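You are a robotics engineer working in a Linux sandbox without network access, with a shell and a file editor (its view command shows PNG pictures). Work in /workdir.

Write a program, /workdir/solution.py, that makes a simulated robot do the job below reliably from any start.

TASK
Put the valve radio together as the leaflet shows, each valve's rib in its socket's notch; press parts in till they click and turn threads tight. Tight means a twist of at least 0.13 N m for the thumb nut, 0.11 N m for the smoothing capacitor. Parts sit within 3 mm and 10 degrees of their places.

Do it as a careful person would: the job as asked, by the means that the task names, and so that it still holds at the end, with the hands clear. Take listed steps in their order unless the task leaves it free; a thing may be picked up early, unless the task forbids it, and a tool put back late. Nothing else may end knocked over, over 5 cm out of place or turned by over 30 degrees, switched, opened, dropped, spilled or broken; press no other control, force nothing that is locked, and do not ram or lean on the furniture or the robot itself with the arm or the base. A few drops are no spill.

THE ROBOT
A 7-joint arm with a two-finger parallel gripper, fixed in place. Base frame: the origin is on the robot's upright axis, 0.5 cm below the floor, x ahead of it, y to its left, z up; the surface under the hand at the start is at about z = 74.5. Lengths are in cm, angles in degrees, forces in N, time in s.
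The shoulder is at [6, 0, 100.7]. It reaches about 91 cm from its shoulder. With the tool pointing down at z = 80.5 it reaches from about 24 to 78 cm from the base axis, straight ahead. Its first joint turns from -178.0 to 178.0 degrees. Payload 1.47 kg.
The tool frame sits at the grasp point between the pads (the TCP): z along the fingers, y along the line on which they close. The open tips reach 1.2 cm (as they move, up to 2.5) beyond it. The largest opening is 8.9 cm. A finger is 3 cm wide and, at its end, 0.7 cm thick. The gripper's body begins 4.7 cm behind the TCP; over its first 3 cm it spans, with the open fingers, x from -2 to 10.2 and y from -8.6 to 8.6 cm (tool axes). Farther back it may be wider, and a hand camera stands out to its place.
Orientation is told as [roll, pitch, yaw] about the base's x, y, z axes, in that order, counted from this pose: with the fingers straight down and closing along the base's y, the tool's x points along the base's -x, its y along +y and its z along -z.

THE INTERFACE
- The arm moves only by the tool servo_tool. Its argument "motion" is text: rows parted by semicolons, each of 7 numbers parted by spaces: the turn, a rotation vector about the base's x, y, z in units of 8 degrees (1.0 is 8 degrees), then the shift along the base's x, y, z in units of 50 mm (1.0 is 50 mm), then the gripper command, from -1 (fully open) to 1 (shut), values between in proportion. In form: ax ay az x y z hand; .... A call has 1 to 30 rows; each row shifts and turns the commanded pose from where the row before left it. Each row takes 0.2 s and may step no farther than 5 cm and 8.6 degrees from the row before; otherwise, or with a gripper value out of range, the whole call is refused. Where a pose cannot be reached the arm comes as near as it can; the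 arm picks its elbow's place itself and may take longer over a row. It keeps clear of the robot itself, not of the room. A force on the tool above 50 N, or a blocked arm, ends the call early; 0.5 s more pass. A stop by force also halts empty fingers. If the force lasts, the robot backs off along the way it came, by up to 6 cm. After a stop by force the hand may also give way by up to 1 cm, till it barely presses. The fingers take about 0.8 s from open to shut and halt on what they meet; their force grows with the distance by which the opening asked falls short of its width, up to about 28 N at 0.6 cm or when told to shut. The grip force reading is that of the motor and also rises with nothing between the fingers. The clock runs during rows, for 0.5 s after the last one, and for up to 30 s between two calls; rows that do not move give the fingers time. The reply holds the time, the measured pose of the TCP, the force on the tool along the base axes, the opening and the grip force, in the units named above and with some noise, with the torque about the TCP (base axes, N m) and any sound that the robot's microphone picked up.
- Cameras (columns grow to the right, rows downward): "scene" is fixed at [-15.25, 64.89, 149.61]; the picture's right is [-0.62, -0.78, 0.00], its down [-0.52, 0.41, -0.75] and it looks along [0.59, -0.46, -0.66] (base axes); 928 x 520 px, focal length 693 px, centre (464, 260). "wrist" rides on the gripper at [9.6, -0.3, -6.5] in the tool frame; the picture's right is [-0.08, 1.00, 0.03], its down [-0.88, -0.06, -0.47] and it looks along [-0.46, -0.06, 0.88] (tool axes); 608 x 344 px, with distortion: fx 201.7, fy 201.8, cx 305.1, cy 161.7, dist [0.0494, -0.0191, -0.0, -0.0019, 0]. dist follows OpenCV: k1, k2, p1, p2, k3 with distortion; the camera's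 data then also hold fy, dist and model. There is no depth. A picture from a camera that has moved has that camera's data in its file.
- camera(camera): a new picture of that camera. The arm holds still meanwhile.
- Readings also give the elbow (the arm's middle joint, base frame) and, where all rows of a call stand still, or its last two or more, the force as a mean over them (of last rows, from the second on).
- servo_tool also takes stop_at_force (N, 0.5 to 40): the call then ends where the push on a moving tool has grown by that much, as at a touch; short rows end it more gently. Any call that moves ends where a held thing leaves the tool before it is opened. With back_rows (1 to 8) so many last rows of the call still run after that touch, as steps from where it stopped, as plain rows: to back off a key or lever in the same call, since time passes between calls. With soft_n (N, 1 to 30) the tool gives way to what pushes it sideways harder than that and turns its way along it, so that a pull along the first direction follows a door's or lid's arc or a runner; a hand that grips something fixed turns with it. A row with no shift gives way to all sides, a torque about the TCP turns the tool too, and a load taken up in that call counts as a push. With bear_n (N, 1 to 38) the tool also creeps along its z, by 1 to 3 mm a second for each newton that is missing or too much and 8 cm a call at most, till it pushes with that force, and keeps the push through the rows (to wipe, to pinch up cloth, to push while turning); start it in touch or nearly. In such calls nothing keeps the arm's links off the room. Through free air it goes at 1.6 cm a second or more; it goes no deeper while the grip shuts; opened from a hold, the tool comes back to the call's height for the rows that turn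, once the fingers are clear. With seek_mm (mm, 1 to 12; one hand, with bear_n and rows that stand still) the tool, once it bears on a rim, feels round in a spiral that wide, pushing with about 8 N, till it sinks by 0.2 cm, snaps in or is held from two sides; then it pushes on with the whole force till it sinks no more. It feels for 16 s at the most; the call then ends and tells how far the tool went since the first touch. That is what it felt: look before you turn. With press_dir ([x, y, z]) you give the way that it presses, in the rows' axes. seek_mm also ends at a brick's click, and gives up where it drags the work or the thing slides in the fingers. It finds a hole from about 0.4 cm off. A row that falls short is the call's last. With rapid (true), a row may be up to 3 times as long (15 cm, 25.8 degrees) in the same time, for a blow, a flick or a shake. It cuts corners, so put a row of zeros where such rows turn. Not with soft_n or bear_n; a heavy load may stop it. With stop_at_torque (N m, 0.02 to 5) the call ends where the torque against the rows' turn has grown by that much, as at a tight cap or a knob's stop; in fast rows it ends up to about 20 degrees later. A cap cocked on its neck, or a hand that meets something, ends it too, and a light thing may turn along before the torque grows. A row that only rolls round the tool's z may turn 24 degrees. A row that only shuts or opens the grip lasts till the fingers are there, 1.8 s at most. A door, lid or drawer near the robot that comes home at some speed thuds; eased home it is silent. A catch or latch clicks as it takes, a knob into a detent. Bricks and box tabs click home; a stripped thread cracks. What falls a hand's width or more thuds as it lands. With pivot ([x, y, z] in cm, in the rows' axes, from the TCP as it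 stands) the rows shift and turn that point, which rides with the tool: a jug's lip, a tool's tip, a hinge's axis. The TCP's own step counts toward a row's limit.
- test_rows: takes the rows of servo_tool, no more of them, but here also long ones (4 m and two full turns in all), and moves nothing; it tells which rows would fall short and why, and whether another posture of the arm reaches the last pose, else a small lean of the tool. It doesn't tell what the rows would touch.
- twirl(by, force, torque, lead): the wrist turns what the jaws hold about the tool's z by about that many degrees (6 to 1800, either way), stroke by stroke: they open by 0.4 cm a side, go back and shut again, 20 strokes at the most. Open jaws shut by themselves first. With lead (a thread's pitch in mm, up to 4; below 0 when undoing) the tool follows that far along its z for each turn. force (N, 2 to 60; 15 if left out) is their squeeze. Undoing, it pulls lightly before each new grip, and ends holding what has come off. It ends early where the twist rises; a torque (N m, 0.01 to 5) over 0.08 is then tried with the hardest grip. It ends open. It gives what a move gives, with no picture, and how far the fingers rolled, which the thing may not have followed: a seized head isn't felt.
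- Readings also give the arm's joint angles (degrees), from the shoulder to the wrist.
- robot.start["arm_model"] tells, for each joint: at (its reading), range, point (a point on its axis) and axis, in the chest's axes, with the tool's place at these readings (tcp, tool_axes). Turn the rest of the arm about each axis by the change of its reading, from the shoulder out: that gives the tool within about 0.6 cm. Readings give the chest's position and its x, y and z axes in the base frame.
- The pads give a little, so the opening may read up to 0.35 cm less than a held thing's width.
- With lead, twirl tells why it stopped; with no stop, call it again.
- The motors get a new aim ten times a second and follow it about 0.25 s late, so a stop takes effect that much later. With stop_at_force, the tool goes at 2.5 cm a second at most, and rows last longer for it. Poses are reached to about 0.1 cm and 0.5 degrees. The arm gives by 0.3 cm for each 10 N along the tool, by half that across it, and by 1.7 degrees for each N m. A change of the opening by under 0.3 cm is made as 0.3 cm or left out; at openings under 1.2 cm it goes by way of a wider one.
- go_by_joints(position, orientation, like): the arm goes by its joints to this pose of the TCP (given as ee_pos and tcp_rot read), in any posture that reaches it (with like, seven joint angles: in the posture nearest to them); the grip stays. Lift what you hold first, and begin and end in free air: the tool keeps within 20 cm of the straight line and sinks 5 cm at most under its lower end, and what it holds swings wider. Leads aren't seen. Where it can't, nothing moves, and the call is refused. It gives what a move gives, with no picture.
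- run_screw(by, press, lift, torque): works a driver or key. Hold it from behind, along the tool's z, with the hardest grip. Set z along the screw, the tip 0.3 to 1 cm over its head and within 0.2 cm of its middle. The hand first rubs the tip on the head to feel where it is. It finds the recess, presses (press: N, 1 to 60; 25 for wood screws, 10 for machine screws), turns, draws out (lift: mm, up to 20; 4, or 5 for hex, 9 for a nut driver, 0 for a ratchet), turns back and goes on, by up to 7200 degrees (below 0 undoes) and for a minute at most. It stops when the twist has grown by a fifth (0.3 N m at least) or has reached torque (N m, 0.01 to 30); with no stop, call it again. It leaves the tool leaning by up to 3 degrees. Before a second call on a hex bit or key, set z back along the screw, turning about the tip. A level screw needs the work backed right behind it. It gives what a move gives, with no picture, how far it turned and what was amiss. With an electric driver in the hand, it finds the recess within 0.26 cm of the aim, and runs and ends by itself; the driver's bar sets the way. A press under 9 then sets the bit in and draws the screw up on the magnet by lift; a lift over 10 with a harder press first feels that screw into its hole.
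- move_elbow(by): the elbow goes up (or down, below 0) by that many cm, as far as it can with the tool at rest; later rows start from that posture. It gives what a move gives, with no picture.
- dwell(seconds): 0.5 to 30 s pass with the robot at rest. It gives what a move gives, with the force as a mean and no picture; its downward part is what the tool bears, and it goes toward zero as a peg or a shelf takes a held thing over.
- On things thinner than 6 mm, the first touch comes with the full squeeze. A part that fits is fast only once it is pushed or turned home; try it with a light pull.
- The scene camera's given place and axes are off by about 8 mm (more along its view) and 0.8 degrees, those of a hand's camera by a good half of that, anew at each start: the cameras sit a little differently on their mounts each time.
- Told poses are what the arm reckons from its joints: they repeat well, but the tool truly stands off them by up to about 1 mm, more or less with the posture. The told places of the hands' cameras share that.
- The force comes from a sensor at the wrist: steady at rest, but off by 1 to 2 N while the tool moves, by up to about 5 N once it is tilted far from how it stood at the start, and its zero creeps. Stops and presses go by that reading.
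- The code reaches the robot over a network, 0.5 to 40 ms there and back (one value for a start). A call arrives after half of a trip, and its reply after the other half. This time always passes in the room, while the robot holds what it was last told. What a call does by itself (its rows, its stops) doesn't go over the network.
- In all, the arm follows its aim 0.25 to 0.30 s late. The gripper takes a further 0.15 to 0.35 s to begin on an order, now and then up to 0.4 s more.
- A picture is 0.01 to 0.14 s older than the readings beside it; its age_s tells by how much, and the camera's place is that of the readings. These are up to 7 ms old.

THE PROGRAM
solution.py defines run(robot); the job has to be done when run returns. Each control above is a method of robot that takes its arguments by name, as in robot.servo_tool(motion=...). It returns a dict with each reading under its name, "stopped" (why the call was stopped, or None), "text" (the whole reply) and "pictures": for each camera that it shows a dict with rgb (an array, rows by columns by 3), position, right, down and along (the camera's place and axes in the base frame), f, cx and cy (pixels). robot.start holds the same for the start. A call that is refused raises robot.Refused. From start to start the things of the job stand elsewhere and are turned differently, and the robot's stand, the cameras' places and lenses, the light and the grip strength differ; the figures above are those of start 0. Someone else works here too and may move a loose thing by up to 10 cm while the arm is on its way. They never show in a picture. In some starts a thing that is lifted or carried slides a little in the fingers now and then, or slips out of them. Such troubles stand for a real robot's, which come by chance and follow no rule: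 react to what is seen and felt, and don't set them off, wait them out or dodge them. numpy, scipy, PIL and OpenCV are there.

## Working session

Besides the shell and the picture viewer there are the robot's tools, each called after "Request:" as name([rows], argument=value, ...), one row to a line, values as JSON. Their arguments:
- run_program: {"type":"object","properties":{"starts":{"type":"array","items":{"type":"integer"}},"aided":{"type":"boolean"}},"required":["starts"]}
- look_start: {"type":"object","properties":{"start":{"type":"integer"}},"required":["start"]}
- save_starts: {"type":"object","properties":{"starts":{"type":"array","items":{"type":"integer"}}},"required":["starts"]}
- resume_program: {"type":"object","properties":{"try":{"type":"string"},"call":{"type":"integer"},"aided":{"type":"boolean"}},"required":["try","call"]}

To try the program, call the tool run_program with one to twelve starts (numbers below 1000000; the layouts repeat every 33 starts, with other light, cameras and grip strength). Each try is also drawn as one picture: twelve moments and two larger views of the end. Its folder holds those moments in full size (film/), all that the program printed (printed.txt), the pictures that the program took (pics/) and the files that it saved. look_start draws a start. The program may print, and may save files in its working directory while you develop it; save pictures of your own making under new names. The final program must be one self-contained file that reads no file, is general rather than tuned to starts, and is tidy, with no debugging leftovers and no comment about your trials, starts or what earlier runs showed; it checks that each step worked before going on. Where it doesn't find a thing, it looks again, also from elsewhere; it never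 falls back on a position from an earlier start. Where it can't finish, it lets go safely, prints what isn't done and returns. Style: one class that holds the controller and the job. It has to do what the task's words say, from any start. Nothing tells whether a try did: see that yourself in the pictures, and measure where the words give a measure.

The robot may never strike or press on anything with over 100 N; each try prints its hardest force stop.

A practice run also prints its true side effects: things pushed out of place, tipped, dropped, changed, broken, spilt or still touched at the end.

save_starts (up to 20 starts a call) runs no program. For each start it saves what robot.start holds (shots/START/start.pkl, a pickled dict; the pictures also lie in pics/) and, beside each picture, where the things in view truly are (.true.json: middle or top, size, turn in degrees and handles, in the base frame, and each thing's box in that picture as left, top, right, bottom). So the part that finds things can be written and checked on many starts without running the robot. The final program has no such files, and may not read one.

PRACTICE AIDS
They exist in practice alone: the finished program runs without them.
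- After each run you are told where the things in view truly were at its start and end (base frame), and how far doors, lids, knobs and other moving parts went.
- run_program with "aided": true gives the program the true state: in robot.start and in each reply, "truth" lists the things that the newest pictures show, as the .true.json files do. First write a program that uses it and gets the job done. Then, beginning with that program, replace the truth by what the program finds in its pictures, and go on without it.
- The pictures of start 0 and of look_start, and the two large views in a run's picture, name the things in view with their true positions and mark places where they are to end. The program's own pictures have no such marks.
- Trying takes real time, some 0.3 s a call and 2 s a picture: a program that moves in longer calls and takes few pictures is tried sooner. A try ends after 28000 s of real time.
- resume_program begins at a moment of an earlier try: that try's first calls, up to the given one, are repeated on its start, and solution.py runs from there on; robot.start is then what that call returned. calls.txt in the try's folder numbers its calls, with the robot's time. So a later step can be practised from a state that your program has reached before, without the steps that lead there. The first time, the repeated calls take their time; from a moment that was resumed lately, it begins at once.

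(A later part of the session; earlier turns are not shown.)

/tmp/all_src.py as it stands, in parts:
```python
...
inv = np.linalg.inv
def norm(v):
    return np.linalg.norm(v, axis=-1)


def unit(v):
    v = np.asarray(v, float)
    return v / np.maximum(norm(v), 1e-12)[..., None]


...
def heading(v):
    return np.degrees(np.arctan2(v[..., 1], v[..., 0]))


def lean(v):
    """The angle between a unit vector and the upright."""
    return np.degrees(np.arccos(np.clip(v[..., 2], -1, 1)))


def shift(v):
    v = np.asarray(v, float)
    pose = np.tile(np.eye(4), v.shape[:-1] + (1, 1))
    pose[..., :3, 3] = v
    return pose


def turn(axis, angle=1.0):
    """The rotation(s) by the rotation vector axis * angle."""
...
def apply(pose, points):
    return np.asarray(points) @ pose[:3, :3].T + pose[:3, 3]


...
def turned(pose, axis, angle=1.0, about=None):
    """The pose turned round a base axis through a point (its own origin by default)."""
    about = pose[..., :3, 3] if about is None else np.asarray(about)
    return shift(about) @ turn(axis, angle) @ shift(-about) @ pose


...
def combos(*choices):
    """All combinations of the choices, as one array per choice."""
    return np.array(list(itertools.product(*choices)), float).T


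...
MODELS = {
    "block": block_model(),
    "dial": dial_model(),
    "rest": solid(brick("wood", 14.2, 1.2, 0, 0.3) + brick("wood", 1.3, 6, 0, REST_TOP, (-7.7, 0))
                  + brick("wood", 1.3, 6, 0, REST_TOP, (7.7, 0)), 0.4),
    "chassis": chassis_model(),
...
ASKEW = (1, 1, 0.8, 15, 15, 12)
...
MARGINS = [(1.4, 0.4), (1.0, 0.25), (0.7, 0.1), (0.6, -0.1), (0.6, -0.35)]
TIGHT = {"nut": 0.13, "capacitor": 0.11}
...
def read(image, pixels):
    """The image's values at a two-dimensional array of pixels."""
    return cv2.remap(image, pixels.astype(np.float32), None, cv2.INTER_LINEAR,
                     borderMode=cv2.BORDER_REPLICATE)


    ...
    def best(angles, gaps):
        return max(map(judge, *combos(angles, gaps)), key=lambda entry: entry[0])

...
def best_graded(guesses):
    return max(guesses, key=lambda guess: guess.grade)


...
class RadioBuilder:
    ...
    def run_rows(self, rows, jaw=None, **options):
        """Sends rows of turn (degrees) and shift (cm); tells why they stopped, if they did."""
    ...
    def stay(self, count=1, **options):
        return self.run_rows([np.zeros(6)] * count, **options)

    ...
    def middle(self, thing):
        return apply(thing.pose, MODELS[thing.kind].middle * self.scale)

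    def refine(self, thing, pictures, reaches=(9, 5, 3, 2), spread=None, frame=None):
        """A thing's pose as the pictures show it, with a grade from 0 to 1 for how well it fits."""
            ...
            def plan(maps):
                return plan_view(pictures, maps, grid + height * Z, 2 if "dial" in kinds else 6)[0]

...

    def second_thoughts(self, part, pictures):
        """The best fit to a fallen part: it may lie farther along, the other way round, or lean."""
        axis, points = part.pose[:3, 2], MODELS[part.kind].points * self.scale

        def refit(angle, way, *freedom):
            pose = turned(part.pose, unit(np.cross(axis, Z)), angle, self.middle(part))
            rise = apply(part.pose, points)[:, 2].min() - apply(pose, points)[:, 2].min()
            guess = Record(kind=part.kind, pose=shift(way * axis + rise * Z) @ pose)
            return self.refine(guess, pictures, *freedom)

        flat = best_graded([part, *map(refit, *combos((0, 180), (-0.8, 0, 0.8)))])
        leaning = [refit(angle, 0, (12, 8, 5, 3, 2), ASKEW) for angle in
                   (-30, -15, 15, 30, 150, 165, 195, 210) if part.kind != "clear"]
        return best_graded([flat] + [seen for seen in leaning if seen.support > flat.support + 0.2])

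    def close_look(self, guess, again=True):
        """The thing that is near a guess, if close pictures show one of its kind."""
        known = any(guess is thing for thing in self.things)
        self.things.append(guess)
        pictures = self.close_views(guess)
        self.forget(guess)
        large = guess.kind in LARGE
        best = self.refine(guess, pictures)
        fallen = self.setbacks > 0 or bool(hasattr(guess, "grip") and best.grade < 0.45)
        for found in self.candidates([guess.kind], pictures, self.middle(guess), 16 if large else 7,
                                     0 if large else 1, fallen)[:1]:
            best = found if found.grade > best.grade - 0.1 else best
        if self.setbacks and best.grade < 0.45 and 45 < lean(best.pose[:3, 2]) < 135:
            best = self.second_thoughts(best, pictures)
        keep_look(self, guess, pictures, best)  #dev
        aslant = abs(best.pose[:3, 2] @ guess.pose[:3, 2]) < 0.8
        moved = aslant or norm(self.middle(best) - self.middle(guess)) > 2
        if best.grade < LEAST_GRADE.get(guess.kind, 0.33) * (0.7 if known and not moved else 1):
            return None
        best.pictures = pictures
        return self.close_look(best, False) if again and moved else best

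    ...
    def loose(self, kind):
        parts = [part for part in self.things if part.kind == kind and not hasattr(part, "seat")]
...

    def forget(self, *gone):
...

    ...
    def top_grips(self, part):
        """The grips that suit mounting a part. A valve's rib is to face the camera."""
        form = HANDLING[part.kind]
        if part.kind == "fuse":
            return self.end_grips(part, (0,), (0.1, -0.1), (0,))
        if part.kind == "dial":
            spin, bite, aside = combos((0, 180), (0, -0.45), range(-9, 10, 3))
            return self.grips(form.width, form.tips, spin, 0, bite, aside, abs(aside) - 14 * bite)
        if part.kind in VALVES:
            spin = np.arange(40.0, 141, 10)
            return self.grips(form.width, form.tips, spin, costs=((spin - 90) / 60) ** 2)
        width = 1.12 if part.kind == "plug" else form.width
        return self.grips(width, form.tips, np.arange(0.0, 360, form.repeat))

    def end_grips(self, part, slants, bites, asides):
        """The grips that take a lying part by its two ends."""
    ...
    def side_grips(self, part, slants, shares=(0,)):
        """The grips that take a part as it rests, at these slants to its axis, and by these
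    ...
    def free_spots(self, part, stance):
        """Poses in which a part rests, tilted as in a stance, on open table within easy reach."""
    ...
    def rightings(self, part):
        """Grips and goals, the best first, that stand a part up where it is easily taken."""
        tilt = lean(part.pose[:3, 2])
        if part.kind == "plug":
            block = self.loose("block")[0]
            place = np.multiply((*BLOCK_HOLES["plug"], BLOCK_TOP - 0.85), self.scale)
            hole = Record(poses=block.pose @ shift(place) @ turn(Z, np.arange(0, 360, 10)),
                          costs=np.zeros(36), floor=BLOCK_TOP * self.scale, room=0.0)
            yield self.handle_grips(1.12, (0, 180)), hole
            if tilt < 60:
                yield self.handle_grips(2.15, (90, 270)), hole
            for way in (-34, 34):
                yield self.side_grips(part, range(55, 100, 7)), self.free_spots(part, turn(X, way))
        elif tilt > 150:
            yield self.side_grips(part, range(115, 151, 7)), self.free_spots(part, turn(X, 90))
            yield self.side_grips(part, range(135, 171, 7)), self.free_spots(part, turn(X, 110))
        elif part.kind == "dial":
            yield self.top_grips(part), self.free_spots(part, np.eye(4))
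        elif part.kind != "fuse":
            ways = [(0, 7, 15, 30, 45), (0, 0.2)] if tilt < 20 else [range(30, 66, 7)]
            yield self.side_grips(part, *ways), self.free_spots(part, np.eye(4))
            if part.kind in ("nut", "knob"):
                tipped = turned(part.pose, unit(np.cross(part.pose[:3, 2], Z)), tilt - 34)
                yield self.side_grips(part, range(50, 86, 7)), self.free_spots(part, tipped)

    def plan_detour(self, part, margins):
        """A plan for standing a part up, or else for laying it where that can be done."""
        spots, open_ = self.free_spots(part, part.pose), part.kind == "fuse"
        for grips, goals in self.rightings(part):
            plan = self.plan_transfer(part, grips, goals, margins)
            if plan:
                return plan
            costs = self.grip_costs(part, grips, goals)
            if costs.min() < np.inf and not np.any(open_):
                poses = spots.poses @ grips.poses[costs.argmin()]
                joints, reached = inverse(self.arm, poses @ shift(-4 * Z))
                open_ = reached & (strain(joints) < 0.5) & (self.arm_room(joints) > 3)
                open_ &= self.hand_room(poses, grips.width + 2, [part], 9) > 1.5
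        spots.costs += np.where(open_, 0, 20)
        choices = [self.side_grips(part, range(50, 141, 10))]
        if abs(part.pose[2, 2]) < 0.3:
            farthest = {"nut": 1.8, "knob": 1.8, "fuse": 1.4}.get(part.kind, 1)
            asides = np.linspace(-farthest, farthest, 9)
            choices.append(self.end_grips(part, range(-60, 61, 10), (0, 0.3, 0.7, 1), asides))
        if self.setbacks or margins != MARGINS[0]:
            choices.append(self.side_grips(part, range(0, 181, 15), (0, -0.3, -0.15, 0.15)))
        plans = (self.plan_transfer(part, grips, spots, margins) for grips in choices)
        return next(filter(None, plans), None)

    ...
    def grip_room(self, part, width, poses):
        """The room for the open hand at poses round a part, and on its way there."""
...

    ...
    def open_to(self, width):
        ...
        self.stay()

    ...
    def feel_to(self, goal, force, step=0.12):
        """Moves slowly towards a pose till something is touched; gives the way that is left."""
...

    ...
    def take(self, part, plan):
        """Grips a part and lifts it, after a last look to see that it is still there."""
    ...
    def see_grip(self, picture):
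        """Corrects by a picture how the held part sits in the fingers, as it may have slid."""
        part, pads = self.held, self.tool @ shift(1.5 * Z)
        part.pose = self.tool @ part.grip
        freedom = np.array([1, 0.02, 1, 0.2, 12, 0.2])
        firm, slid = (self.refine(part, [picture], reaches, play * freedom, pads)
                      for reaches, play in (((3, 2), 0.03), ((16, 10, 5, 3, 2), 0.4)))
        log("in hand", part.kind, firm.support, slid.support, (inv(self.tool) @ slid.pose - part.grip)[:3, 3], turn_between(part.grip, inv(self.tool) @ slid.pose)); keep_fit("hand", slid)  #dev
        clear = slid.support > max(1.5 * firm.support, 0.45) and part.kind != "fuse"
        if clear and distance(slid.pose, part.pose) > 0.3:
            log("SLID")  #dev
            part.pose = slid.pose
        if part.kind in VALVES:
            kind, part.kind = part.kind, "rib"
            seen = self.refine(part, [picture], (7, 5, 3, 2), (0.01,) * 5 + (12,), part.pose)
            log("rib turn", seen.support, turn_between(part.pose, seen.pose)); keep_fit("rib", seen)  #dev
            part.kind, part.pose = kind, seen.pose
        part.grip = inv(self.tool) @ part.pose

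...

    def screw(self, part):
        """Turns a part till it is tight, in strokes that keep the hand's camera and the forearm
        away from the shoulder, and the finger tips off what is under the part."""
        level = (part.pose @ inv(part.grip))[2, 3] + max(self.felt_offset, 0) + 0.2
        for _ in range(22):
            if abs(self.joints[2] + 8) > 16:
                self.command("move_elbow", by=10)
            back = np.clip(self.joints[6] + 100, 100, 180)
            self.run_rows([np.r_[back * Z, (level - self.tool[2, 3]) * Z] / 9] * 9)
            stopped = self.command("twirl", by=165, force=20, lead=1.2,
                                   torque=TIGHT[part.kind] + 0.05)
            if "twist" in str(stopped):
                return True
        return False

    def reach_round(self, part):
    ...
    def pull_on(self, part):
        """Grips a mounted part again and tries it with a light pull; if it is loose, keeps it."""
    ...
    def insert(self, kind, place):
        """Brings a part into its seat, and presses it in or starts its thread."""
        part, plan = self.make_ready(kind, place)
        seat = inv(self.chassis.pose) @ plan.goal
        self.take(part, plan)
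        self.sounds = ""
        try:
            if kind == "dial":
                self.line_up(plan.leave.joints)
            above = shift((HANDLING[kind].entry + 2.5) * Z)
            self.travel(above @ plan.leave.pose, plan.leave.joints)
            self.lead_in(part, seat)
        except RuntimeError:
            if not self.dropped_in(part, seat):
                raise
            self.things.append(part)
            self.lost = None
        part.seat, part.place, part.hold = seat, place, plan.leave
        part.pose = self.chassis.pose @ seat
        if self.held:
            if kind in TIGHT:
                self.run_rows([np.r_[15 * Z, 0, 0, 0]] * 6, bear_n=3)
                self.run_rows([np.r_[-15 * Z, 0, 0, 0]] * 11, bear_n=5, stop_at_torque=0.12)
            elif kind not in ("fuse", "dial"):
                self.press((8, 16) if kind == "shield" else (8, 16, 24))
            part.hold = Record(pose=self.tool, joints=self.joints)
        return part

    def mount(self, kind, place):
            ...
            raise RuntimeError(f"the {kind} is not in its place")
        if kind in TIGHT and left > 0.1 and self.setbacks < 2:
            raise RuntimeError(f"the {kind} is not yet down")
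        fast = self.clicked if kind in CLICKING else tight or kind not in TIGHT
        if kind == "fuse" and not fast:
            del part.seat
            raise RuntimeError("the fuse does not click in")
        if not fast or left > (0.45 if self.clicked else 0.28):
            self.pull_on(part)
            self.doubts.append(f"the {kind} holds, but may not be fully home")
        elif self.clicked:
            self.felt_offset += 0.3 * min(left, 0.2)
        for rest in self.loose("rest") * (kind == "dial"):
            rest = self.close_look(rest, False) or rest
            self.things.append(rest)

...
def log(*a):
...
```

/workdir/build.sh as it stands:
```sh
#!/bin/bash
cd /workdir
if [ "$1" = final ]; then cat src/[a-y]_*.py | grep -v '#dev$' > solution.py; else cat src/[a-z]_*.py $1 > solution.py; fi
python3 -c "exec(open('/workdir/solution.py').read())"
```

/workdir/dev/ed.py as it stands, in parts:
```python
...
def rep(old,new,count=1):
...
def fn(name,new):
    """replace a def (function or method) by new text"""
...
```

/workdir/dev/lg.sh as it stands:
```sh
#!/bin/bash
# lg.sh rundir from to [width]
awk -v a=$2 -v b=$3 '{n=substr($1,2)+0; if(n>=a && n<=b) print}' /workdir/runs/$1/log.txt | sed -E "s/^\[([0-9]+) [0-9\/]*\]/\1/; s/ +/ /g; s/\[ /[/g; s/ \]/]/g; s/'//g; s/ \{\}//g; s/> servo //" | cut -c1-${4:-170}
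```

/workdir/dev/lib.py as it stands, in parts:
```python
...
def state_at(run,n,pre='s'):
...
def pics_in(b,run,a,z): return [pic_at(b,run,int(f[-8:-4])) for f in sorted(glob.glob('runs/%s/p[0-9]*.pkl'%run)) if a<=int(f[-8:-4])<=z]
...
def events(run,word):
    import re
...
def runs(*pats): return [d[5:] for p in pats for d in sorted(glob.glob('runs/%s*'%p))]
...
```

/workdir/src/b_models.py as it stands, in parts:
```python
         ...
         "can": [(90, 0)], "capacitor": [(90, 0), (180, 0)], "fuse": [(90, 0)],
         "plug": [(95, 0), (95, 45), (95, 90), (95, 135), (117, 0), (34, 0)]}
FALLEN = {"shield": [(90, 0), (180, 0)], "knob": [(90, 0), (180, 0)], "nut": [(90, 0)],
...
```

View /workdir/v/m.png

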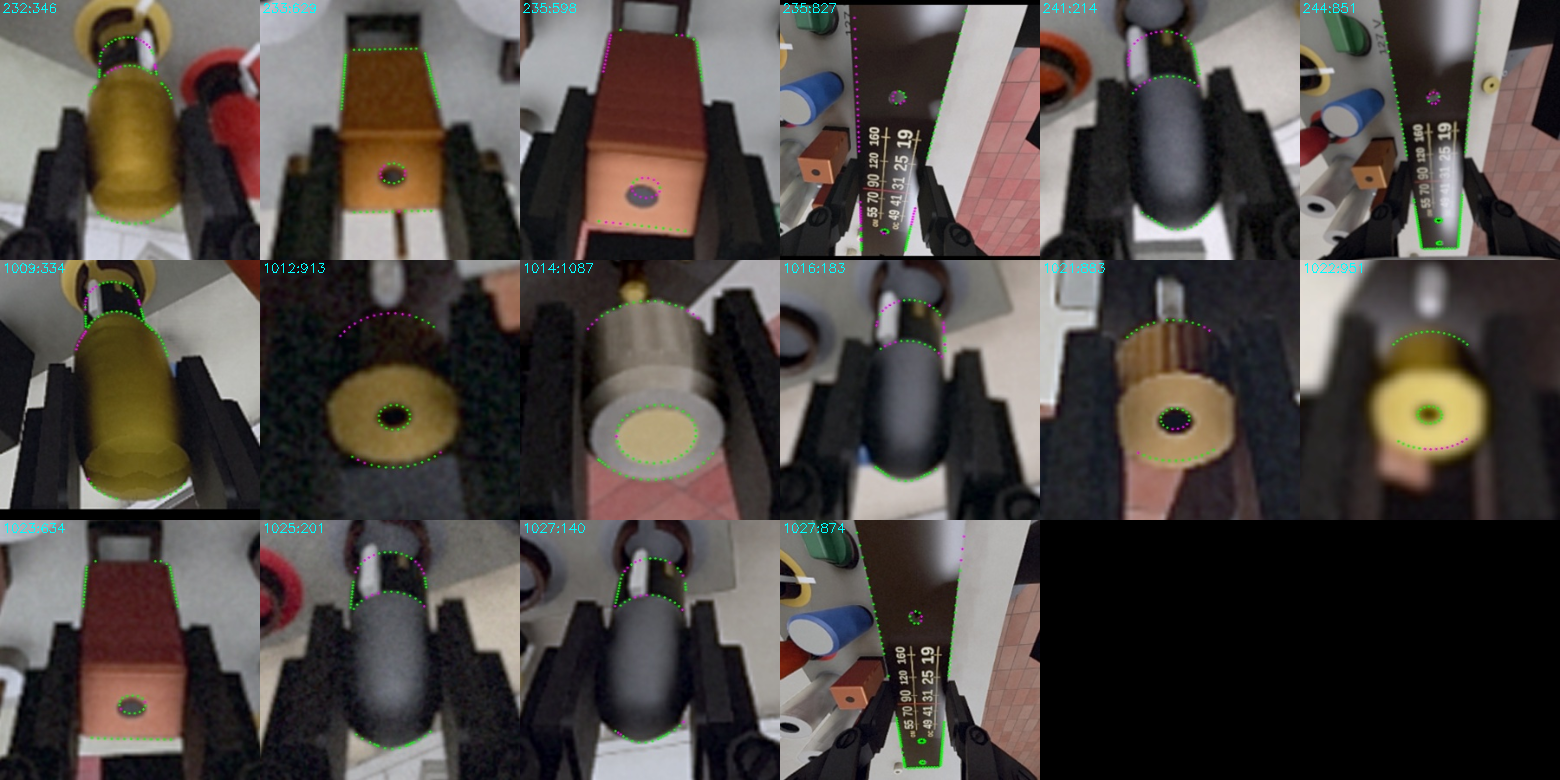

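```bash
cd /workdir && grep -h "> twirl" runs/03*/log.txt runs/04*/log.txt | grep -o "stopped': '[a-z ,]*" | cut -c1-60 | sort | uniq -c; cat > /tmp/t4.py <<'E'
exec(open('/workdir/dev/lib.py').read())
import re
for r in runs('036','04'):
    if not os.path.exists('runs/%s/log.txt'%r): continue
    for n,t in events(r,'look plug'):
        if not os.path.exists('runs/%s/s%04d.pkl'%(r,n)): continue
        b=state_at(r,n); part=b.loose('plug')[0]
        if lean(part.pose[:3,2])>5: continue
        P=pics_in(b,r,n-5,n)[-2:]
        a=b.refine(part,P); c=b.refine(part,P,(12,8,5,3,2),ASKEW)
        print(r[9:],n,'%.2f/%.2f %.2f/%.2f %.0f'%(a.grade,a.support,c.grade,c.support,lean(c.pose[:3,2])),end=' | ',flush=True)
E
python3 /tmp/t4.py | fold -w 200
```

```text
      1 stopped': 'the grip shut on nothing
     33 stopped': 'the jaws are shut, and hold nothing
    109 stopped': 'the twist at the wrist rose to the torque asked f
239 831 0.85/0.98 0.85/0.98 1 | 240 714 0.85/0.96 0.85/0.96 0 | 241 860 0.74/0.92 0.73/0.91 3 | 242 913 0.68/0.82 0.66/0.78 3 | 243 872 0.71/0.90 0.71/0.90 1 | 244 802 0.69/0.90 0.69/0.90 1 | 245 817 
0.74/0.96 0.75/0.96 1 | 246 731 0.80/0.94 0.80/0.94 1 | 247 866 0.73/0.92 0.72/0.92 1 | 248 783 0.76/0.90 0.76/0.89 0 | 1008 756 0.81/0.96 0.81/0.95 1 | 1009 898 0.86/0.95 0.86/0.95 0 | 1010 807 0.75/
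0.95 0.75/0.95 1 | 1011 861 0.75/0.95 0.75/0.95 1 | 1012 764 0.73/0.91 0.73/0.91 1 | 1013 754 0.83/0.97 0.83/0.97 0 | 1014 867 0.81/0.97 0.81/0.97 1 | 1015 891 0.79/0.97 0.78/0.95 2 | 1016 829 0.74/0.
97 0.74/0.97 0 | 1017 792 0.84/0.96 0.84/0.95 1 | 1018 902 0.80/0.98 0.79/0.98 1 | 1019 1019 0.45/0.60 0.44/0.60 0 | 1019 1053 0.43/0.58 0.43/0.57 5 | 1019 1082 0.44/0.60 0.37/0.53 32 | 1020 808 0.83/
0.94 0.83/0.94 0 | 1021 758 0.86/0.97 0.86/0.97 0 | 1022 819 0.76/0.92 0.73/0.89 3 | 1024 834 0.82/0.98 0.81/0.98 2 | 1025 968 0.77/0.96 0.77/0.97 0 | 1026 833 0.44/0.56 0.78/0.86 47 | 1026 897 0.52/0
.68 0.61/0.70 25 | 1026 961 0.47/0.58 0.81/0.91 44 | 1026 1024 0.54/0.70 0.59/0.71 25 | 1026 1053 0.47/0.61 0.63/0.75 26 | 1026 1082 0.50/0.64 0.65/0.74 28 | 1026 1141 0.54/0.69 0.76/0.89 43 | 1027 77
9 0.79/0.98 0.79/0.98 0 | 
```

```bash
cd /workdir && cat dev/ed.py | head -30; python3 - <<'E'
exec(open('dev/ed.py').read())
fn('second_thoughts','''    def second_thoughts(self, part, pictures):
        """The best fit to a fallen part: it may lie farther along, the other way round, or lean."""
        axis, points = part.pose[:3, 2], MODELS[part.kind].points * self.scale
        hinges = [unit(np.cross(axis, Z))] if abs(axis[2]) < 0.8 else part.pose[:3, :2].T

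        def refit(hinge, angle, way, *freedom):
            pose = turned(part.pose, hinge, angle, self.middle(part))
            rise = apply(part.pose, points)[:, 2].min() - apply(pose, points)[:, 2].min()
            guess = Record(kind=part.kind, pose=shift([*way * axis[:2], rise]) @ pose)
            return self.refine(guess, pictures, *freedom)

        flat = best_graded([part] + [refit(hinges[0], angle, way)
                                     for angle in (0, 180) for way in (-0.8, 0, 0.8)])
        leaning = [refit(hinge, angle, 0, (12, 8, 5, 3, 2), ASKEW) for hinge in hinges
                   for angle in (-30, -15, 15, 30, 150, 165, 195, 210) if part.kind != "clear"]
        return best_graded([flat] + [seen for seen in leaning if seen.support > flat.support + 0.2])
''')
rep('''        if self.setbacks and best.grade < 0.45 and 45 < lean(best.pose[:3, 2]) < 135:
''','''        doubtful = self.setbacks and best.grade < 0.45 and 45 < lean(best.pose[:3, 2]) < 135
        if doubtful or (best.kind == "plug" and best.support < 0.75):
''')
rep('''        if part.kind == "plug":
            block = self.loose("block")[0]''','''        if tilt > 150:
            yield self.side_grips(part, range(115, 151, 7)), self.free_spots(part, turn(X, 90))
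            yield self.side_grips(part, range(135, 171, 7)), self.free_spots(part, turn(X, 110))
        elif part.kind == "plug":
            block = self.loose("block")[0]''')
rep('''        elif tilt > 150:
            yield self.side_grips(part, range(115, 151, 7)), self.free_spots(part, turn(X, 90))
            yield self.side_grips(part, range(135, 171, 7)), self.free_spots(part, turn(X, 110))
''','')
fn('end_grips','''    def end_grips(self, part, slants, bites, asides, skews=(0,)):
        """The grips that take a lying part by its two ends."""
        spin, skew, slant, bite, aside = combos((0, 180), skews, slants, bites, asides)
        costs = 4 * (bite.max() - bite) + 2 * aside ** 2 + np.abs(skew) / 5
        grips = self.grips(MODELS[part.kind].length, 0, spin + skew, slant, bite, aside, costs)
        level = shift(self.middle(part)) @ turn(Z, heading(part.pose[:3, 2]) + 90)
        grips.poses = inv(part.pose) @ level @ grips.poses
        return grips
''')
rep('''            choices.append(self.end_grips(part, range(-60, 61, 10), (0, 0.3, 0.7, 1), asides))
''','''            choices.append(self.end_grips(part, range(-60, 61, 10), (0, 0.3, 0.7, 1), asides,
                                          range(-30, 31, 10) if part.kind == "fuse" else (0,)))
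''')
rep('''        """Corrects by a picture how the held part sits in the fingers, as it may have slid."""
''','''        """Corrects by a picture how the held part sits in the fingers, as it may have slid.
        One view hardly tells how far off a small part is, so it is taken to slide along them."""
''')
rep("freedom = np.array([1, 0.02, 1, 0.2, 12, 0.2])",'freedom = np.array([1 if part.kind == "dial" else 0.1, 0.02, 1, 0.2, 12, 0.2])')
rep('''            if "twist" in str(stopped):
                return True
        return False
''','''            if stopped:
                return "twist" in stopped
        return False
''')
rep('''    def screw(self, part):''','''    def start_thread(self, part, grip):
        """Turns the held part back and then on under a light push, so that its thread catches.
        If it has slid away from the grip that was meant, it is first taken anew."""
        slide = (self.tool @ part.grip - self.tool @ inv(grip))[2, 3]
        amiss = np.r_[(part.pose @ grip - self.tool)[:2, 3], min(slide, 0)]
        if norm(amiss) > 0.28:
            log("REGRIP", amiss)  #dev
            self.open_to(part.width + 0.9)
            self.feel_to(shift(amiss) @ self.tool, 4)
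            self.held = part
            self.stay()
        part.grip = inv(grip)
        self.run_rows([np.r_[15 * Z, 0, 0, 0]] * 6, bear_n=3)
        self.run_rows([np.r_[-15 * Z, 0, 0, 0]] * 11, bear_n=5, stop_at_torque=0.12)

    def screw(self, part):''')
rep('''                self.run_rows([np.r_[15 * Z, 0, 0, 0]] * 6, bear_n=3)
                self.run_rows([np.r_[-15 * Z, 0, 0, 0]] * 11, bear_n=5, stop_at_torque=0.12)
''','''                self.start_thread(part, plan.grip)
''')
rep('''            self.pull_on(part)
            self.doubts''','''            self.pull_on(part)
            if kind in TIGHT and not tight:
                raise RuntimeError(f"the {kind} is not tight")
            self.doubts''')
E
cat > /tmp/t4.py <<'E'
exec(open('/workdir/dev/lib.py').read())
for r,ns in (('042_start1026',(794,833,897,961,1024,1053,1082,1141)),('042_start1019',(1019,1053,1082))):
    for n in ns:
        b=state_at(r,n); part=b.loose('plug')[0]; b.forget(part)
        P=pics_in(b,r,n-5,n)[-2:]; t=time.time()
        a=b.refine(part,P); c=b.second_thoughts(a,P); b.things.append(c)
        print(r[9:],n,'%.2f/%.2f %.2f/%.2f %.0f'%(a.grade,a.support,c.grade,c.support,lean(c.pose[:3,2])),b.middle(c),'%.1fs'%(time.time()-t),end=' ')
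        if n in (833,1019): print(bool(b.plan_detour(c,MARGINS[0])))
        else: print()
r='042_start1023'
for n in (793,809,826,845,862):
    b=state_at(r,n); part=b.loose('fuse')[0]; t=time.time()
    for m in MARGINS:
        p=b.plan_detour(part,m)
        if p: print(n,m,'skew',np.degrees(np.arccos(abs(p.grip[2,1]))).round(),inv(p.grip)[:3,3],b.grip_room(part,p.width+p.spare,p.take.pose[None]),'%.1fs'%(time.time()-t)); break
E
python3 /tmp/t4.py
```

```text
import glob
def rep(old,new,count=1):
    hits=[f for f in glob.glob('/workdir/src/*.py') if old in open(f).read()]
    assert len(hits)==1,(hits,old)
    s=open(hits[0]).read(); assert count==0 or s.count(old)==count,(s.count(old),old)
    open(hits[0],'w').write(s.replace(old,new))
def fn(name,new):
    """replace a def (function or method) by new text"""
    import re
    hits=[]
    for f in glob.glob('/workdir/src/[a-y]*.py'):
        s=open(f).read(); m=re.search(r'^( *)def %s\('%name,s,re.M)
        if m: hits.append((f,s,m))
    assert len(hits)==1,(name,len(hits))
    f,s,m=hits[0]; ind=len(m.group(1))
    e=re.search(r'\n+(?= {0,%d}\S)|\s*\Z'%ind,s[m.end():])
    end=m.end()+e.start()
    if new.strip(): s=s[:m.start()]+new.strip('\n')+s[end:]
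    else: s=s[:m.start()]+s[m.end()+e.end():]
    open(f,'w').write(s)
1026 794 0.41/0.51 0.56/0.65 119 [ 56.11 -19.38  75.46] 0.8s 
1026 833 0.44/0.56 0.79/0.87 47 [49.12 -9.5  76.07] 1.6s plan plug 2.13 lean 15.16 32.0 to [49.17 -9.45 74.55] 0.0
True
1026 897 0.52/0.68 0.82/0.91 47 [49.13 -9.76 76.06] 1.6s 
1026 961 0.47/0.58 0.83/0.92 44 [49.14 -9.99 76.07] 1.6s 
1026 1024 0.54/0.70 0.85/0.91 49 [ 49.13 -10.33  76.05] 1.6s 
1026 1053 0.47/0.61 0.86/0.92 47 [ 49.14 -10.35  76.08] 1.6s 
1026 1082 0.50/0.64 0.85/0.91 47 [ 49.16 -10.38  76.08] 1.7s 
1026 1141 0.54/0.69 0.78/0.90 43 [ 49.06 -10.68  76.06] 1.7s 
1019 1019 0.45/0.60 0.52/0.71 176 [ 36.91 -37.41  75.18] 1.1s plan plug 5.59 lean 61.76 32.0 to [ 34.92 -34.97  74.79] 90.0
True
1019 1053 0.43/0.58 0.64/0.85 180 [ 36.81 -37.45  75.1 ] 1.2s 
1019 1082 0.44/0.60 0.65/0.85 179 [ 36.81 -37.49  75.11] 1.1s 
plan fuse 14.11 lean 20.0 20.0 to [ 47.23 -37.8   74.95] 90.0
793 (1.4, 0.4) skew 20.0 [ 1.4  -0.    2.13] [0.54] 1.5s
plan fuse 13.87 lean 10.0 10.0 to [ 37.23 -40.3   74.95] 90.0
809 (1.4, 0.4) skew 20.0 [ 1.05 -0.    2.43] [0.42] 0.7s
plan fuse 16.35 lean 20.0 20.0 to [ 39.73 -40.3   74.95] 90.0
826 (1.4, 0.4) skew 30.0 [1.4  0.   2.13] [0.44] 1.7s
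plan fuse 14.46 lean 10.0 10.0 to [ 39.73 -40.3   74.95] 90.0
845 (1.4, 0.4) skew 20.0 [ 1.05 -0.    2.43] [0.46] 1.1s
plan fuse 17.12 lean 20.0 20.0 to [ 47.23 -37.8   74.95] 90.0
862 (1.4, 0.4) skew 30.0 [ 1.4  -0.    2.13] [0.42] 1.4s
```

```bash
cd /workdir && python3 - <<'E'
exec(open('dev/ed.py').read())
rep('''        costs = 4 * (bite.max() - bite) + 2 * aside ** 2 + np.abs(skew) / 5
''','''        costs = 4 * (bite.max() - bite) + 2 * aside ** 2 + np.abs(skew) / 5
        costs[np.abs(aside) + np.abs(skew) / 60 > aside.max()] = np.inf
''')
E
python3 /tmp/t4.py | grep skew; cat dev/mkres.py; sed -n '785,790p' runs/042_start1023/calls.txt | cut -c1-100; cat src/z_dev.py | head -70
```

```text
793 (1.0, 0.25) skew 20.0 [ 1.05 -0.    2.13] [0.38] 1.2s
809 (1.4, 0.4) skew 20.0 [ 1.05 -0.    2.43] [0.42] 0.5s
826 (1.0, 0.25) skew 20.0 [1.05 0.   2.13] [0.29] 1.3s
845 (1.4, 0.4) skew 20.0 [ 1.05 -0.    2.43] [0.46] 0.7s
862 (0.7, 0.1) skew 20.0 [ 1.05 -0.    2.13] [0.22] 2.4s
# mkres.py 036_start245/s0880 'code'
import sys,pickle,zlib,base64,os,re
os.chdir('/workdir'); d=pickle.load(open('runs/%s.pkl'%sys.argv[1],'rb')); d.pop('state')
s=open('dev/res.py').read().replace("; b.lens = lens_of(_LENS)","")
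open('/tmp/res.py','w').write(s+"_STATE=%r\n_DO=%r\n"%(base64.b64encode(zlib.compress(pickle.dumps(d))),sys.argv[2]))
os.system('./build.sh /tmp/res.py; ls -la solution.py')
785 1328.1 s go_by_joints
786 1328.9 s servo_tool
787 1328.9 s camera
788 1334.3 s go_by_joints
789 1335.1 s servo_tool
790 1335.1 s camera
import pickle as _pk, time as _tm
_T0 = _tm.time(); _LOG = [None]; _B = [None]; _N = [0]
np.set_printoptions(precision=2, suppress=True, linewidth=200)
def log(*a):
    if _LOG[0] is None: print(*[round(float(x), 2) if isinstance(x, (float, np.floating)) else x for x in a]); return
    print("[%d %.0f/%.0f]" % (_N[0], _B[0].state["t"], _tm.time() - _T0), *[round(float(x), 2) if isinstance(x, (float, np.floating)) else x for x in a], file=_LOG[0], flush=True)
def keep(name, pictures):
    if _LOG[0]: _pk.dump([Record(rgb=p.rgb, told=p.told, hand=p.hand) for p in pictures], open(name + ".pkl", "wb"))
def keep_state(b, name="state"):
    class P(_pk.Pickler):
        def reducer_override(s, o):
            if isinstance(o, Record) and hasattr(o, "kind"): return Record, (), {k: v for k, v in o.__dict__.items() if k not in ("fit", "pictures")}
            return NotImplemented
    if _LOG[0]:
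        with open(name + ".pkl", "wb") as f: P(f).dump({k: v for k, v in b.__dict__.items() if k not in ("robot", "chart", "overview")})
class _Spy:
    def __init__(s, r): s._r = r; s.start = r.start; s.Refused = r.Refused
    def __getattr__(s, n):
        def call(**k):
            _N[0] += 1
            try: r = getattr(s._r, n)(**k)
            except s.Refused as e:
                _N[0] -= 1; log("REFUSED", n, _B[0].joints, np.array(k.get("like", 0)), str(e)[:60]); raise
            if "ee_pos" in r:
                extra = {a: b for a, b in r.items() if a not in _PLAIN and b is not None and not a.startswith(("stopped in", "stops so"))}
                opts = {a: b for a, b in k.items() if a not in ("motion", "position", "orientation", "like", "stop_at_force")}
                if "by as much as was asked" in str(extra.get("stopped")): del extra["stopped"]
                if extra or opts:
                    log("  >", n[:5], opts, "z %.2f F" % r["ee_pos"][2], np.round(r["force"], 1), "T", np.round(r["torque"], 2), "open %.2f" % r["opening"], extra)
                print(_N[0], n, k, "\n", r["text"], file=_TXT[0], flush=True)
            if n == "camera":
                w = r["pictures"][k["camera"]]; _pk.dump(dict(rgb=w["rgb"], told=_B[0].camera_pose(w), opening=_B[0].state["opening"], things=[Record(kind=t.kind, pose=t.pose) for t in _B[0].things], held=_B[0].held and (_B[0].held.kind, _B[0].held.grip)), open("p%04d.pkl" % _N[0], "wb"))
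            if "truth" in r: _TRUTH[0] = r["truth"]; print(_N[0], r["truth"], file=_TXT[1], flush=True)
            return r
        return call
def run(robot):
    _LOG[0] = open("log.txt", "w"); _TXT[:] = open("replies.txt", "w"), open("truth.txt", "w"); _B[0] = b = RadioBuilder(_Spy(robot))
    try: b.build()
    except Exception:
        import traceback; log("CRASH", traceback.format_exc()); print("CRASH")
    log("end"); print("real %.0f cpu %.0f" % (_tm.time() - _T0, _tm.process_time()))
def keep_look(b, guess, pictures, c):
    log("look", guess.kind, [(round(float(getattr(c, "score", -1)), 2), round(float(c.grade), 2), int(lean(c.pose[:3, 2])))], b.middle(c), c.pose[2, :3] if guess.kind == "plug" else "")
    keep_fit("look", c)
_TXT = []; _TRUTH = [None]
_PLAIN = ("t", "ee_pos", "tcp_rot", "force", "torque", "opening", "grasp_force", "joint angles", "elbow", "chest position", "chest axes", "text", "pictures", "truth", "joints allow a turn about the tool's z of", "mean force")
def _gam(im, g=0.7): return (255*(np.clip(im, 0, 255)/255.)**g).astype(np.uint8)
def keep_fit(name, seen):
    if not _LOG[0] or not hasattr(seen, "fit") or not seen.fit.views: return
    p, e = seen.fit.views[0]; px = project(p.lens, apply(inv(p.pose) @ seen.pose @ grow(_B[0].scale), e.points))
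    c = (px.min(0) + px.max(0)) / 2; h = max((px.max(0) - px.min(0)).max() / 2 + 14, 25); sc = 150 / h
    M = np.array([[sc, 0, 150 - c[0] * sc], [0, sc, 150 - c[1] * sc]]); im = cv2.warpAffine(_gam(p.image), M, (300, 300), flags=cv2.INTER_CUBIC)
    for a, b, w, n in zip(px, e.found, e.weight, e.across):
        cv2.circle(im, tuple(np.round((M @ [*a, 1]) * 4).astype(int)), 3, (0, 255, 0) if w > 0.3 and abs((a - b) @ n) < 1 else (255, 0, 255), -1, cv2.LINE_AA, 2)
    cv2.imwrite("f%04d_%s_%s.jpg" % (_N[0], name, seen.kind), im[..., ::-1])
```

```bash
cd /workdir && cat dev/res.py | head -30; python3 dev/mkres.py 042_start1023/s0793 'b.attempt(b.mount,*STEPS[10])'
```

```text
def run(robot):
    _LOG[0] = open("log.txt", "w"); _TXT[:] = open("replies.txt", "w"), open("truth.txt", "w"); _B[0] = b = RadioBuilder(_Spy(robot))
    import base64, zlib
    b.__dict__.update(_pk.loads(zlib.decompress(base64.b64decode(_STATE)))); b.state = robot.start; b.aim = b.tool; b.lens = lens_of(_LENS)
    b.chart = likeness_chart(b.palette.colours[0]); b.overview = []; b.held = None; b.width = b.state["opening"]
    try: exec(_DO)
    except Exception:
        import traceback; log("CRASH", traceback.format_exc()); print("CRASH")
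    b.snap(); log("end")
-rw-r--r-- 1 agent agent 769165 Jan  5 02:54 solution.py
```

Request:
resume_program(try="042_start1023", call=793)

```text
start 1023: the program ran to its end; ended at 1465 s after 82 calls; force stops 0; side effects: none; picture: runs/043_start1023/film.png
truly, at the start (base frame, cm): radio chassis middle [42.2, 9.7, 78.9], turned -102.0 degrees; round shield middle [54.5, 42.3, 77.6], turned -120.0 degrees; round shield middle [41.4, 45.3, 77.6], turned -58.0 degrees; dial plate middle [35.9, -29.9, 75.9], turned 14.0 degrees; grey radio valve middle [34.7, 36.2, 75.7], turned -137.0 degrees; grey radio valve middle [43.6, 35.2, 75.7], turned -140.0 degrees; red radio valve middle [66.9, 36.6, 75.8], turned 155.0 degrees; gold radio valve middle [59.4, 18.7, 76.0], turned 9.0 degrees; clear radio valve middle [57.5, 33.6, 76.1], turned -48.0 degrees; square coil can middle [25.2, 22.3, 75.9], turned 166.0 degrees; cream knob middle [27.2, -18.3, 75.4], turned -160.0 degrees; thumb nut middle [59.2, -1.2, 75.1], turned 54.0 degrees; square coil can middle [40.3, 54.6, 75.9], turned 178.0 degrees; cream knob middle [28.5, 36.8, 75.4], turned 80.0 degrees; thumb nut middle [28.2, 9.2, 75.1], turned -62.0 degrees; smoothing capacitor middle [49.9, -18.9, 76.3], turned -11.0 degrees
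truly, at the end (base frame, cm): radio chassis middle [42.2, 9.7, 78.9], turned -102.0 degrees; round shield middle [51.3, 21.9, 81.4], turned -102.0 degrees; round shield middle [50.0, 16.0, 81.4], turned -120.0 degrees; dial plate middle [35.9, -29.9, 75.9], turned 14.0 degrees; red radio valve middle [48.8, 10.1, 81.5], turned -100.0 degrees; gold radio valve middle [47.6, 4.1, 81.9], turned -102.0 degrees; clear radio valve middle [39.6, -2.7, 82.4], turned -105.0 degrees; square coil can middle [44.8, 20.2, 81.2], turned -12.0 degrees; cream knob middle [27.2, -18.3, 75.4], turned -160.0 degrees; thumb nut middle [59.2, -1.2, 75.1], turned 54.0 degrees; square coil can middle [43.6, 14.2, 81.2], turned -101.0 degrees; cream knob middle [28.5, 36.8, 75.4], turned 80.0 degrees; thumb nut middle [28.2, 9.2, 75.1], turned -62.0 degrees; smoothing capacitor middle [42.4, 8.3, 81.6], turned -56.0 degrees; voltage link middle [58.1, 9.9, 75.7], turned -120.0 degrees; cartridge fuse middle [33.5, -1.6, 79.5], turned -102.0 degrees
```

```bash
cd /workdir && dev/lg.sh 043_start1023 0 100 120 | grep -v bear | head -20; python3 dev/mkres.py 042_start1019/s1053 'b.attempt(b.mount,*STEPS[11])'
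```

```text
6 look fuse [(0.26, 0.27, 79)] [39.03 -10.59 75.02] 
6 MARGINS (1.0, 0.25)
6 plan fuse 12.37 lean 10.0 10.0 to [47.23 -37.8 74.95] 90.0
10 last look 0.08 [-0.21 -0.07]
10 TROUBLE the fuse has been moved [(mount, 2146), (insert, 2117), (make_ready, 1973), (take, 1828)]
15 chassis 0.47 0.81 [-0. -0.02] -0.08
22 look fuse [(-1.0, 0.34, 99)] [38.81 -10.55 75.08] 
22 MARGINS (1.0, 0.25)
22 MARGINS (0.7, 0.1)
22 plan fuse 15.64 lean 10.0 10.0 to [47.23 -37.8 74.95] 90.0
26 last look 0.05 [-0.08 -0.15]
26 TROUBLE the fuse has been moved [(mount, 2146), (insert, 2117), (make_ready, 1973), (take, 1828)]
31 chassis 0.46 0.83 [-0.01 -0.02] -0.02
38 look fuse [(-1.0, 0.31, 94)] [38.86 -10.59 74.94] 
38 MARGINS (1.0, 0.25)
38 MARGINS (0.7, 0.1)
38 plan fuse 16.97 lean 10.0 10.0 to [39.73 -40.3 74.95] 90.0
42 last look 0.06 [-0.12 0.02]
44 lift 0.0 1.8 0.0 0.0
48 put down -0.13
-rw-r--r-- 1 agent agent 743789 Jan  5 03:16 solution.py
```

Request:
resume_program(try="042_start1019", call=1053)

```text
start 1019: the program ran to its end; ended at 2012 s after 167 calls; force stops 0; side effects: none; picture: runs/044_start1019/film.png
truly, at the start (base frame, cm): radio chassis middle [41.4, 5.8, 78.1], turned -98.0 degrees; round shield middle [60.3, 34.5, 76.7], turned 151.0 degrees; round shield middle [35.6, 42.3, 76.7], turned 53.0 degrees; dial plate middle [41.4, -34.1, 74.9], turned 155.0 degrees; grey radio valve middle [61.5, 24.6, 74.7], turned 109.0 degrees; grey radio valve middle [41.9, 48.0, 74.7], turned -49.0 degrees; red radio valve middle [58.5, 16.8, 74.8], turned 77.0 degrees; gold radio valve middle [50.4, 27.2, 75.1], turned 99.0 degrees; clear radio valve middle [36.4, 30.9, 75.1], turned -151.0 degrees; square coil can middle [51.6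, 42.5, 74.9], turned -97.0 degrees; cream knob middle [25.6, -27.4, 74.4], turned -56.0 degrees; thumb nut middle [53.4, 35.5, 74.0], turned 57.0 degrees; square coil can middle [65.1, 44.1, 74.9], turned 122.0 degrees; cream knob middle [30.6, 33.1, 74.4], turned -73.0 degrees; thumb nut middle [44.3, -41.3, 74.0], turned -10.0 degrees; smoothing capacitor middle [56.0, -11.1, 74.8], turned -79.0 degrees
truly, at the end (base frame, cm): radio chassis middle [41.4, 5.8, 78.1], turned -98.0 degrees; round shield middle [50.0, 19.2, 80.7], turned 93.0 degrees; round shield middle [49.1, 12.9, 80.7], turned 35.0 degrees; dial plate middle [41.3, -34.2, 74.9], turned 156.0 degrees; red radio valve middle [48.3, 6.7, 80.8], turned -99.0 degrees; gold radio valve middle [47.4, 0.4, 81.2], turned -97.0 degrees; clear radio valve middle [39.6, -7.3, 81.7], turned -98.0 degrees; square coil can middle [43.4, 17.0, 80.5], turned 82.0 degrees; cream knob middle [25.6, -27.4, 74.4], turned -56.0 degrees; thumb nut middle [53.4, 35.5, 74.0], turned 57.0 degrees; square coil can middle [42.5, 10.7, 80.5], turned 82.0 degrees; cream knob middle [30.6, 33.1, 74.4], turned -73.0 degrees; thumb nut middle [44.3, -41.3, 74.0], turned -10.0 degrees; smoothing capacitor middle [41.7, 4.4, 80.8], turned -112.0 degrees; voltage link middle [40.9, -1.1, 79.2], turned -98.0 degrees; cartridge fuse middle [33.1, -6.5, 78.7], turned -98.0 degrees
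```

```bash
cd /workdir && dev/lg.sh 044_start1019 0 200 120 | grep -E "plug|TROUBLE|hole" | head -24; python3 dev/mkres.py 042_start1021/s0872 '
part=b.loose("nut"); part=min(part,key=lambda p:norm(p.pose[:2,3]-(44,-30)))
grip=b.top_grips(part).poses[0]; seats=b.seats(*STEPS[13]); goal=min(seats.poses,key=lambda g:norm(turn_between(g@grip,b.tool)))
plan=Record(goal=goal,grip=grip,leave=Record(pose=goal@grip,joints=b.joints))
_mr,_tk=b.make_ready,b.take
def mr(k,p):
    b.make_ready=_mr; return b.part0,b.plan0
def tk(part,plan):
    b.take=_tk; b.held=part; part.grip=inv(plan.grip); part.width=1.87*b.scale; part.way_back=Record(goal=part.pose,leave=plan.leave,floor=0.0)
b.part0,b.plan0=part,plan
globals().update(b=b,_mr=_mr,_tk=_tk,keep_state=lambda *a:0)
b.make_ready,b.take=mr,tk
b.attempt(b.mount,*STEPS[13])'
```

```text
12 look plug [(-1.0, 0.45, 0)] [36.76 -37.5 74.86] [0. 0. 1.]
12 plan plug 3.25 lean 0.0 0.0 to [40.86 -1.09 77.61] 0.0
17 TROUBLE the fingers met something beside the plug [(mount, 2146), (insert, 2119), (take, 1830)]
34 look plug [(-1.0, 0.67, 179)] [36.81 -37.47 75.13] [0.01 0.01 -1.]
34 plan plug 4.55 lean 40.66 40.66 to [31.37 -41.64 76.68] 179.23
60 look plug [(-1.0, 0.69, 179)] [31.4 -41.62 75.11] [-0. -0. -1.]
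60 plan plug 4.87 lean 30.17 60.0 to [32.77 -48.33 74.79] 90.0
87 look plug [(0.69, 0.75, 114)] [30.61 -49.51 74.66] [0.01 0.91 -0.41]
87 plan plug 5.26 lean 59.26 21.0 to [31.94 -47.36 73.61] 34.0
115 look plug [(0.81, 0.84, 34)] [31.39 -46.63 74.84] [0.02 0.57 0.82]
115 plan plug 1.73 lean 35.2 8.0 to [39.52 -23.18 74.21] 0.0
126 hole 0.07
140 look plug [(0.74, 0.76, 0)] [39.58 -23.24 75.86] [-0. -0. 1.]
140 plan plug 1.58 lean 0.0 0.0 to [40.9 -1.07 77.62] 0.0
151 in hand plug 0.48 0.49 [0.03 -0. 0.01] [0. 0.5 0.]
153 LEFT plug 0.2 of 0.75
166 DONE plug True 0.05
-rw-r--r-- 1 agent agent 765952 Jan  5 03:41 solution.py
```

Request:
resume_program(try="042_start1021", call=880)

```text
start 1021: the program crashed; ended at 1488 s after 0 calls; force stops 0; side effects: gram nut0 is still touched; picture: runs/045_start1021/film.png
truly, at the start (base frame, cm): radio chassis middle [38.9, 14.6, 79.2], turned -81.0 degrees; round shield middle [29.3, 64.1, 77.9], turned -149.0 degrees; round shield middle [29.0, 55.3, 77.9], turned 78.0 degrees; dial plate middle [41.5, -21.9, 76.2], turned 11.0 degrees; grey radio valve middle [37.7, 45.6, 75.9], turned -175.0 degrees; grey radio valve middle [50.7, 39.1, 75.9], turned -144.0 degrees; red radio valve middle [20.9, 53.6, 76.0], turned -144.0 degrees; gold radio valve middle [30.5, 39.9, 76.2], turned 62.0 degrees; clear radio valve middle [43.8, 50.1, 76.3], turned -167.0 degrees; square coil can middle [42.1, 38.4, 76.1], turned -174.0 degrees; cream knob middle [29.3, 46.7, 75.6], turned 158.0 degrees; thumb nut middle [44.0, -29.9, 75.3], turned 168.0 degrees; square coil can middle [54.3, 20.6, 76.1], turned 0.0 degrees; cream knob middle [51.3, 51.3, 75.6], turned 176.0 degrees; thumb nut middle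 [57.6, 0.4, 75.3], turned 167.0 degrees; smoothing capacitor middle [56.4, 13.8, 76.0], turned -152.0 degrees
truly, at the end (base frame, cm): radio chassis middle [38.9, 14.6, 79.2], turned -82.0 degrees; round shield middle [44.2, 23.3, 81.7], turned 170.0 degrees; round shield middle [43.3, 29.5, 81.7], turned 56.0 degrees; dial plate middle [32.5, 17.5, 82.0], turned -82.0 degrees; grey radio valve middle [44.1, 23.4, 81.3], turned -82.0 degrees; grey radio valve middle [43.2, 29.4, 81.3], turned -82.0 degrees; red radio valve middle [45.1, 17.3, 81.8], turned -81.0 degrees; gold radio valve middle [46.0, 11.2, 82.2], turned -80.0 degrees; clear radio valve middle [40.8, 1.9, 82.7], turned -83.0 degrees; square coil can middle [38.7, 19.4, 81.5], turned 8.0 degrees; cream knob middle [29.3, 46.7, 75.6], turned 158.0 degrees; thumb nut middle [30.9, 28.6, 86.1], turned -72.0 degrees; square coil can middle [37.7, 25.5, 81.5], turned 8.0 degrees; cream knob middle [51.3, 51.3, 75.6], turned 176.0 degrees; thumb nut middle [57.6, 0.4, 75.3], turned 167.0 degrees; smoothing capacitor middle [39.6, 13.4, 81.8], turned -82.0 degrees
Traceback (most recent call last):
  File "solution.py", line 2308, in run
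    _LOG[0] = open("log.txt", "w"); _TXT[:] = open("replies.txt", "w"), open("truth.txt", "w"); _B[0] = b = RadioBuilder(_Spy(robot))
                                                                                                            ~~~~~~~~~~~~^^^^^^^^^^^^^
  File "solution.py", line 876, in __init__
    self.lens = lens_of(robot.start["pictures"]["wrist"])
                        ~~~~~~~~~~~~~~~~~~~~~~~^^^^^^^^^
KeyError: 'wrist'
```

Request:
resume_program(try="042_start1021", call=883)

```text
start 1021: the program ran to its end; ended at 1491 s after 1 calls; force stops 0; side effects: gram nut0 is still touched; picture: runs/046_start1021/film.png
truly, at the start (base frame, cm): radio chassis middle [38.9, 14.6, 79.2], turned -81.0 degrees; round shield middle [29.3, 64.1, 77.9], turned -149.0 degrees; round shield middle [29.0, 55.3, 77.9], turned 78.0 degrees; dial plate middle [41.5, -21.9, 76.2], turned 11.0 degrees; grey radio valve middle [37.7, 45.6, 75.9], turned -175.0 degrees; grey radio valve middle [50.7, 39.1, 75.9], turned -144.0 degrees; red radio valve middle [20.9, 53.6, 76.0], turned -144.0 degrees; gold radio valve middle [30.5, 39.9, 76.2], turned 62.0 degrees; clear radio valve middle [43.8, 50.1, 76.3], turned -167.0 degrees; square coil can middle [42.1, 38.4, 76.1], turned -174.0 degrees; cream knob middle [29.3, 46.7, 75.6], turned 158.0 degrees; thumb nut middle [44.0, -29.9, 75.3], turned 168.0 degrees; square coil can middle [54.3, 20.6, 76.1], turned 0.0 degrees; cream knob middle [51.3, 51.3, 75.6], turned 176.0 degrees; thumb nut middle [57.6, 0.4, 75.3], turned 167.0 degrees; smoothing capacitor middle [56.4, 13.8, 76.0], turned -152.0 degrees
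truly, at the end (base frame, cm): radio chassis middle [38.9, 14.6, 79.2], turned -82.0 degrees; round shield middle [44.2, 23.3, 81.7], turned 170.0 degrees; round shield middle [43.3, 29.5, 81.7], turned 56.0 degrees; dial plate middle [32.5, 17.5, 82.0], turned -82.0 degrees; grey radio valve middle [44.1, 23.4, 81.3], turned -82.0 degrees; grey radio valve middle [43.2, 29.4, 81.3], turned -82.0 degrees; red radio valve middle [45.1, 17.3, 81.8], turned -81.0 degrees; gold radio valve middle [46.0, 11.2, 82.2], turned -80.0 degrees; clear radio valve middle [40.8, 1.9, 82.7], turned -83.0 degrees; square coil can middle [38.7, 19.4, 81.5], turned 8.0 degrees; cream knob middle [29.3, 46.7, 75.6], turned 158.0 degrees; thumb nut middle [30.8, 28.6, 85.2], turned -73.0 degrees; square coil can middle [37.7, 25.5, 81.5], turned 8.0 degrees; cream knob middle [51.3, 51.3, 75.6], turned 176.0 degrees; thumb nut middle [57.6, 0.4, 75.3], turned 167.0 degrees; smoothing capacitor middle [39.6, 13.4, 81.8], turned -82.0 degrees
CRASH
```

```bash
cd /workdir; tail -12 runs/046_start1021/log.txt | cut -c1-200; ls runs | tail -3
```

```text
[0 1490/8] CRASH Traceback (most recent call last):
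  File "solution.py", line 2312, in run
    try: exec(_DO)
         ~~~~^^^^^
  File "<string>", line 3, in <module>
  File "<string>", line 3, in <lambda>
NameError: name 'grip' is not defined

[1 1490/8] end
044_start1019
045_start1021
046_start1021
```

```bash
cd /workdir && sed -i 's/try: exec(_DO)/globals()["b"] = b\n    try: exec(_DO, globals())/' dev/res.py && python3 - <<'E'
exec(open('dev/ed.py').read())
rep("(117, 0), (34, 0)]}","(117, 0), (34, 0), (180, 0)]}")
E
python3 dev/mkres.py 042_start1021/s0872 '
part=b.loose("nut"); part=min(part,key=lambda p:norm(p.pose[:2,3]-(44,-30)))
grip=b.top_grips(part).poses[0]; seats=b.seats(*STEPS[13]); goal=min(seats.poses,key=lambda g:norm(turn_between(g@grip,b.tool)))
plan=Record(goal=goal,grip=grip,leave=Record(pose=goal@grip,joints=b.joints))
_mr,_tk=b.make_ready,b.take
def mr(k,p):
    b.make_ready=_mr; return b.part0,b.plan0
def tk(part,plan):
    b.take=_tk; b.held=part; part.grip=inv(plan.grip); part.width=1.87*b.scale; part.way_back=Record(goal=part.pose,leave=plan.leave,floor=0.0)
b.part0,b.plan0=part,plan
keep_state=lambda *a:0
b.make_ready,b.take=mr,tk
b.attempt(b.mount,*STEPS[13])'
```

```text
-rw-r--r-- 1 agent agent 765958 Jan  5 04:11 solution.py
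```

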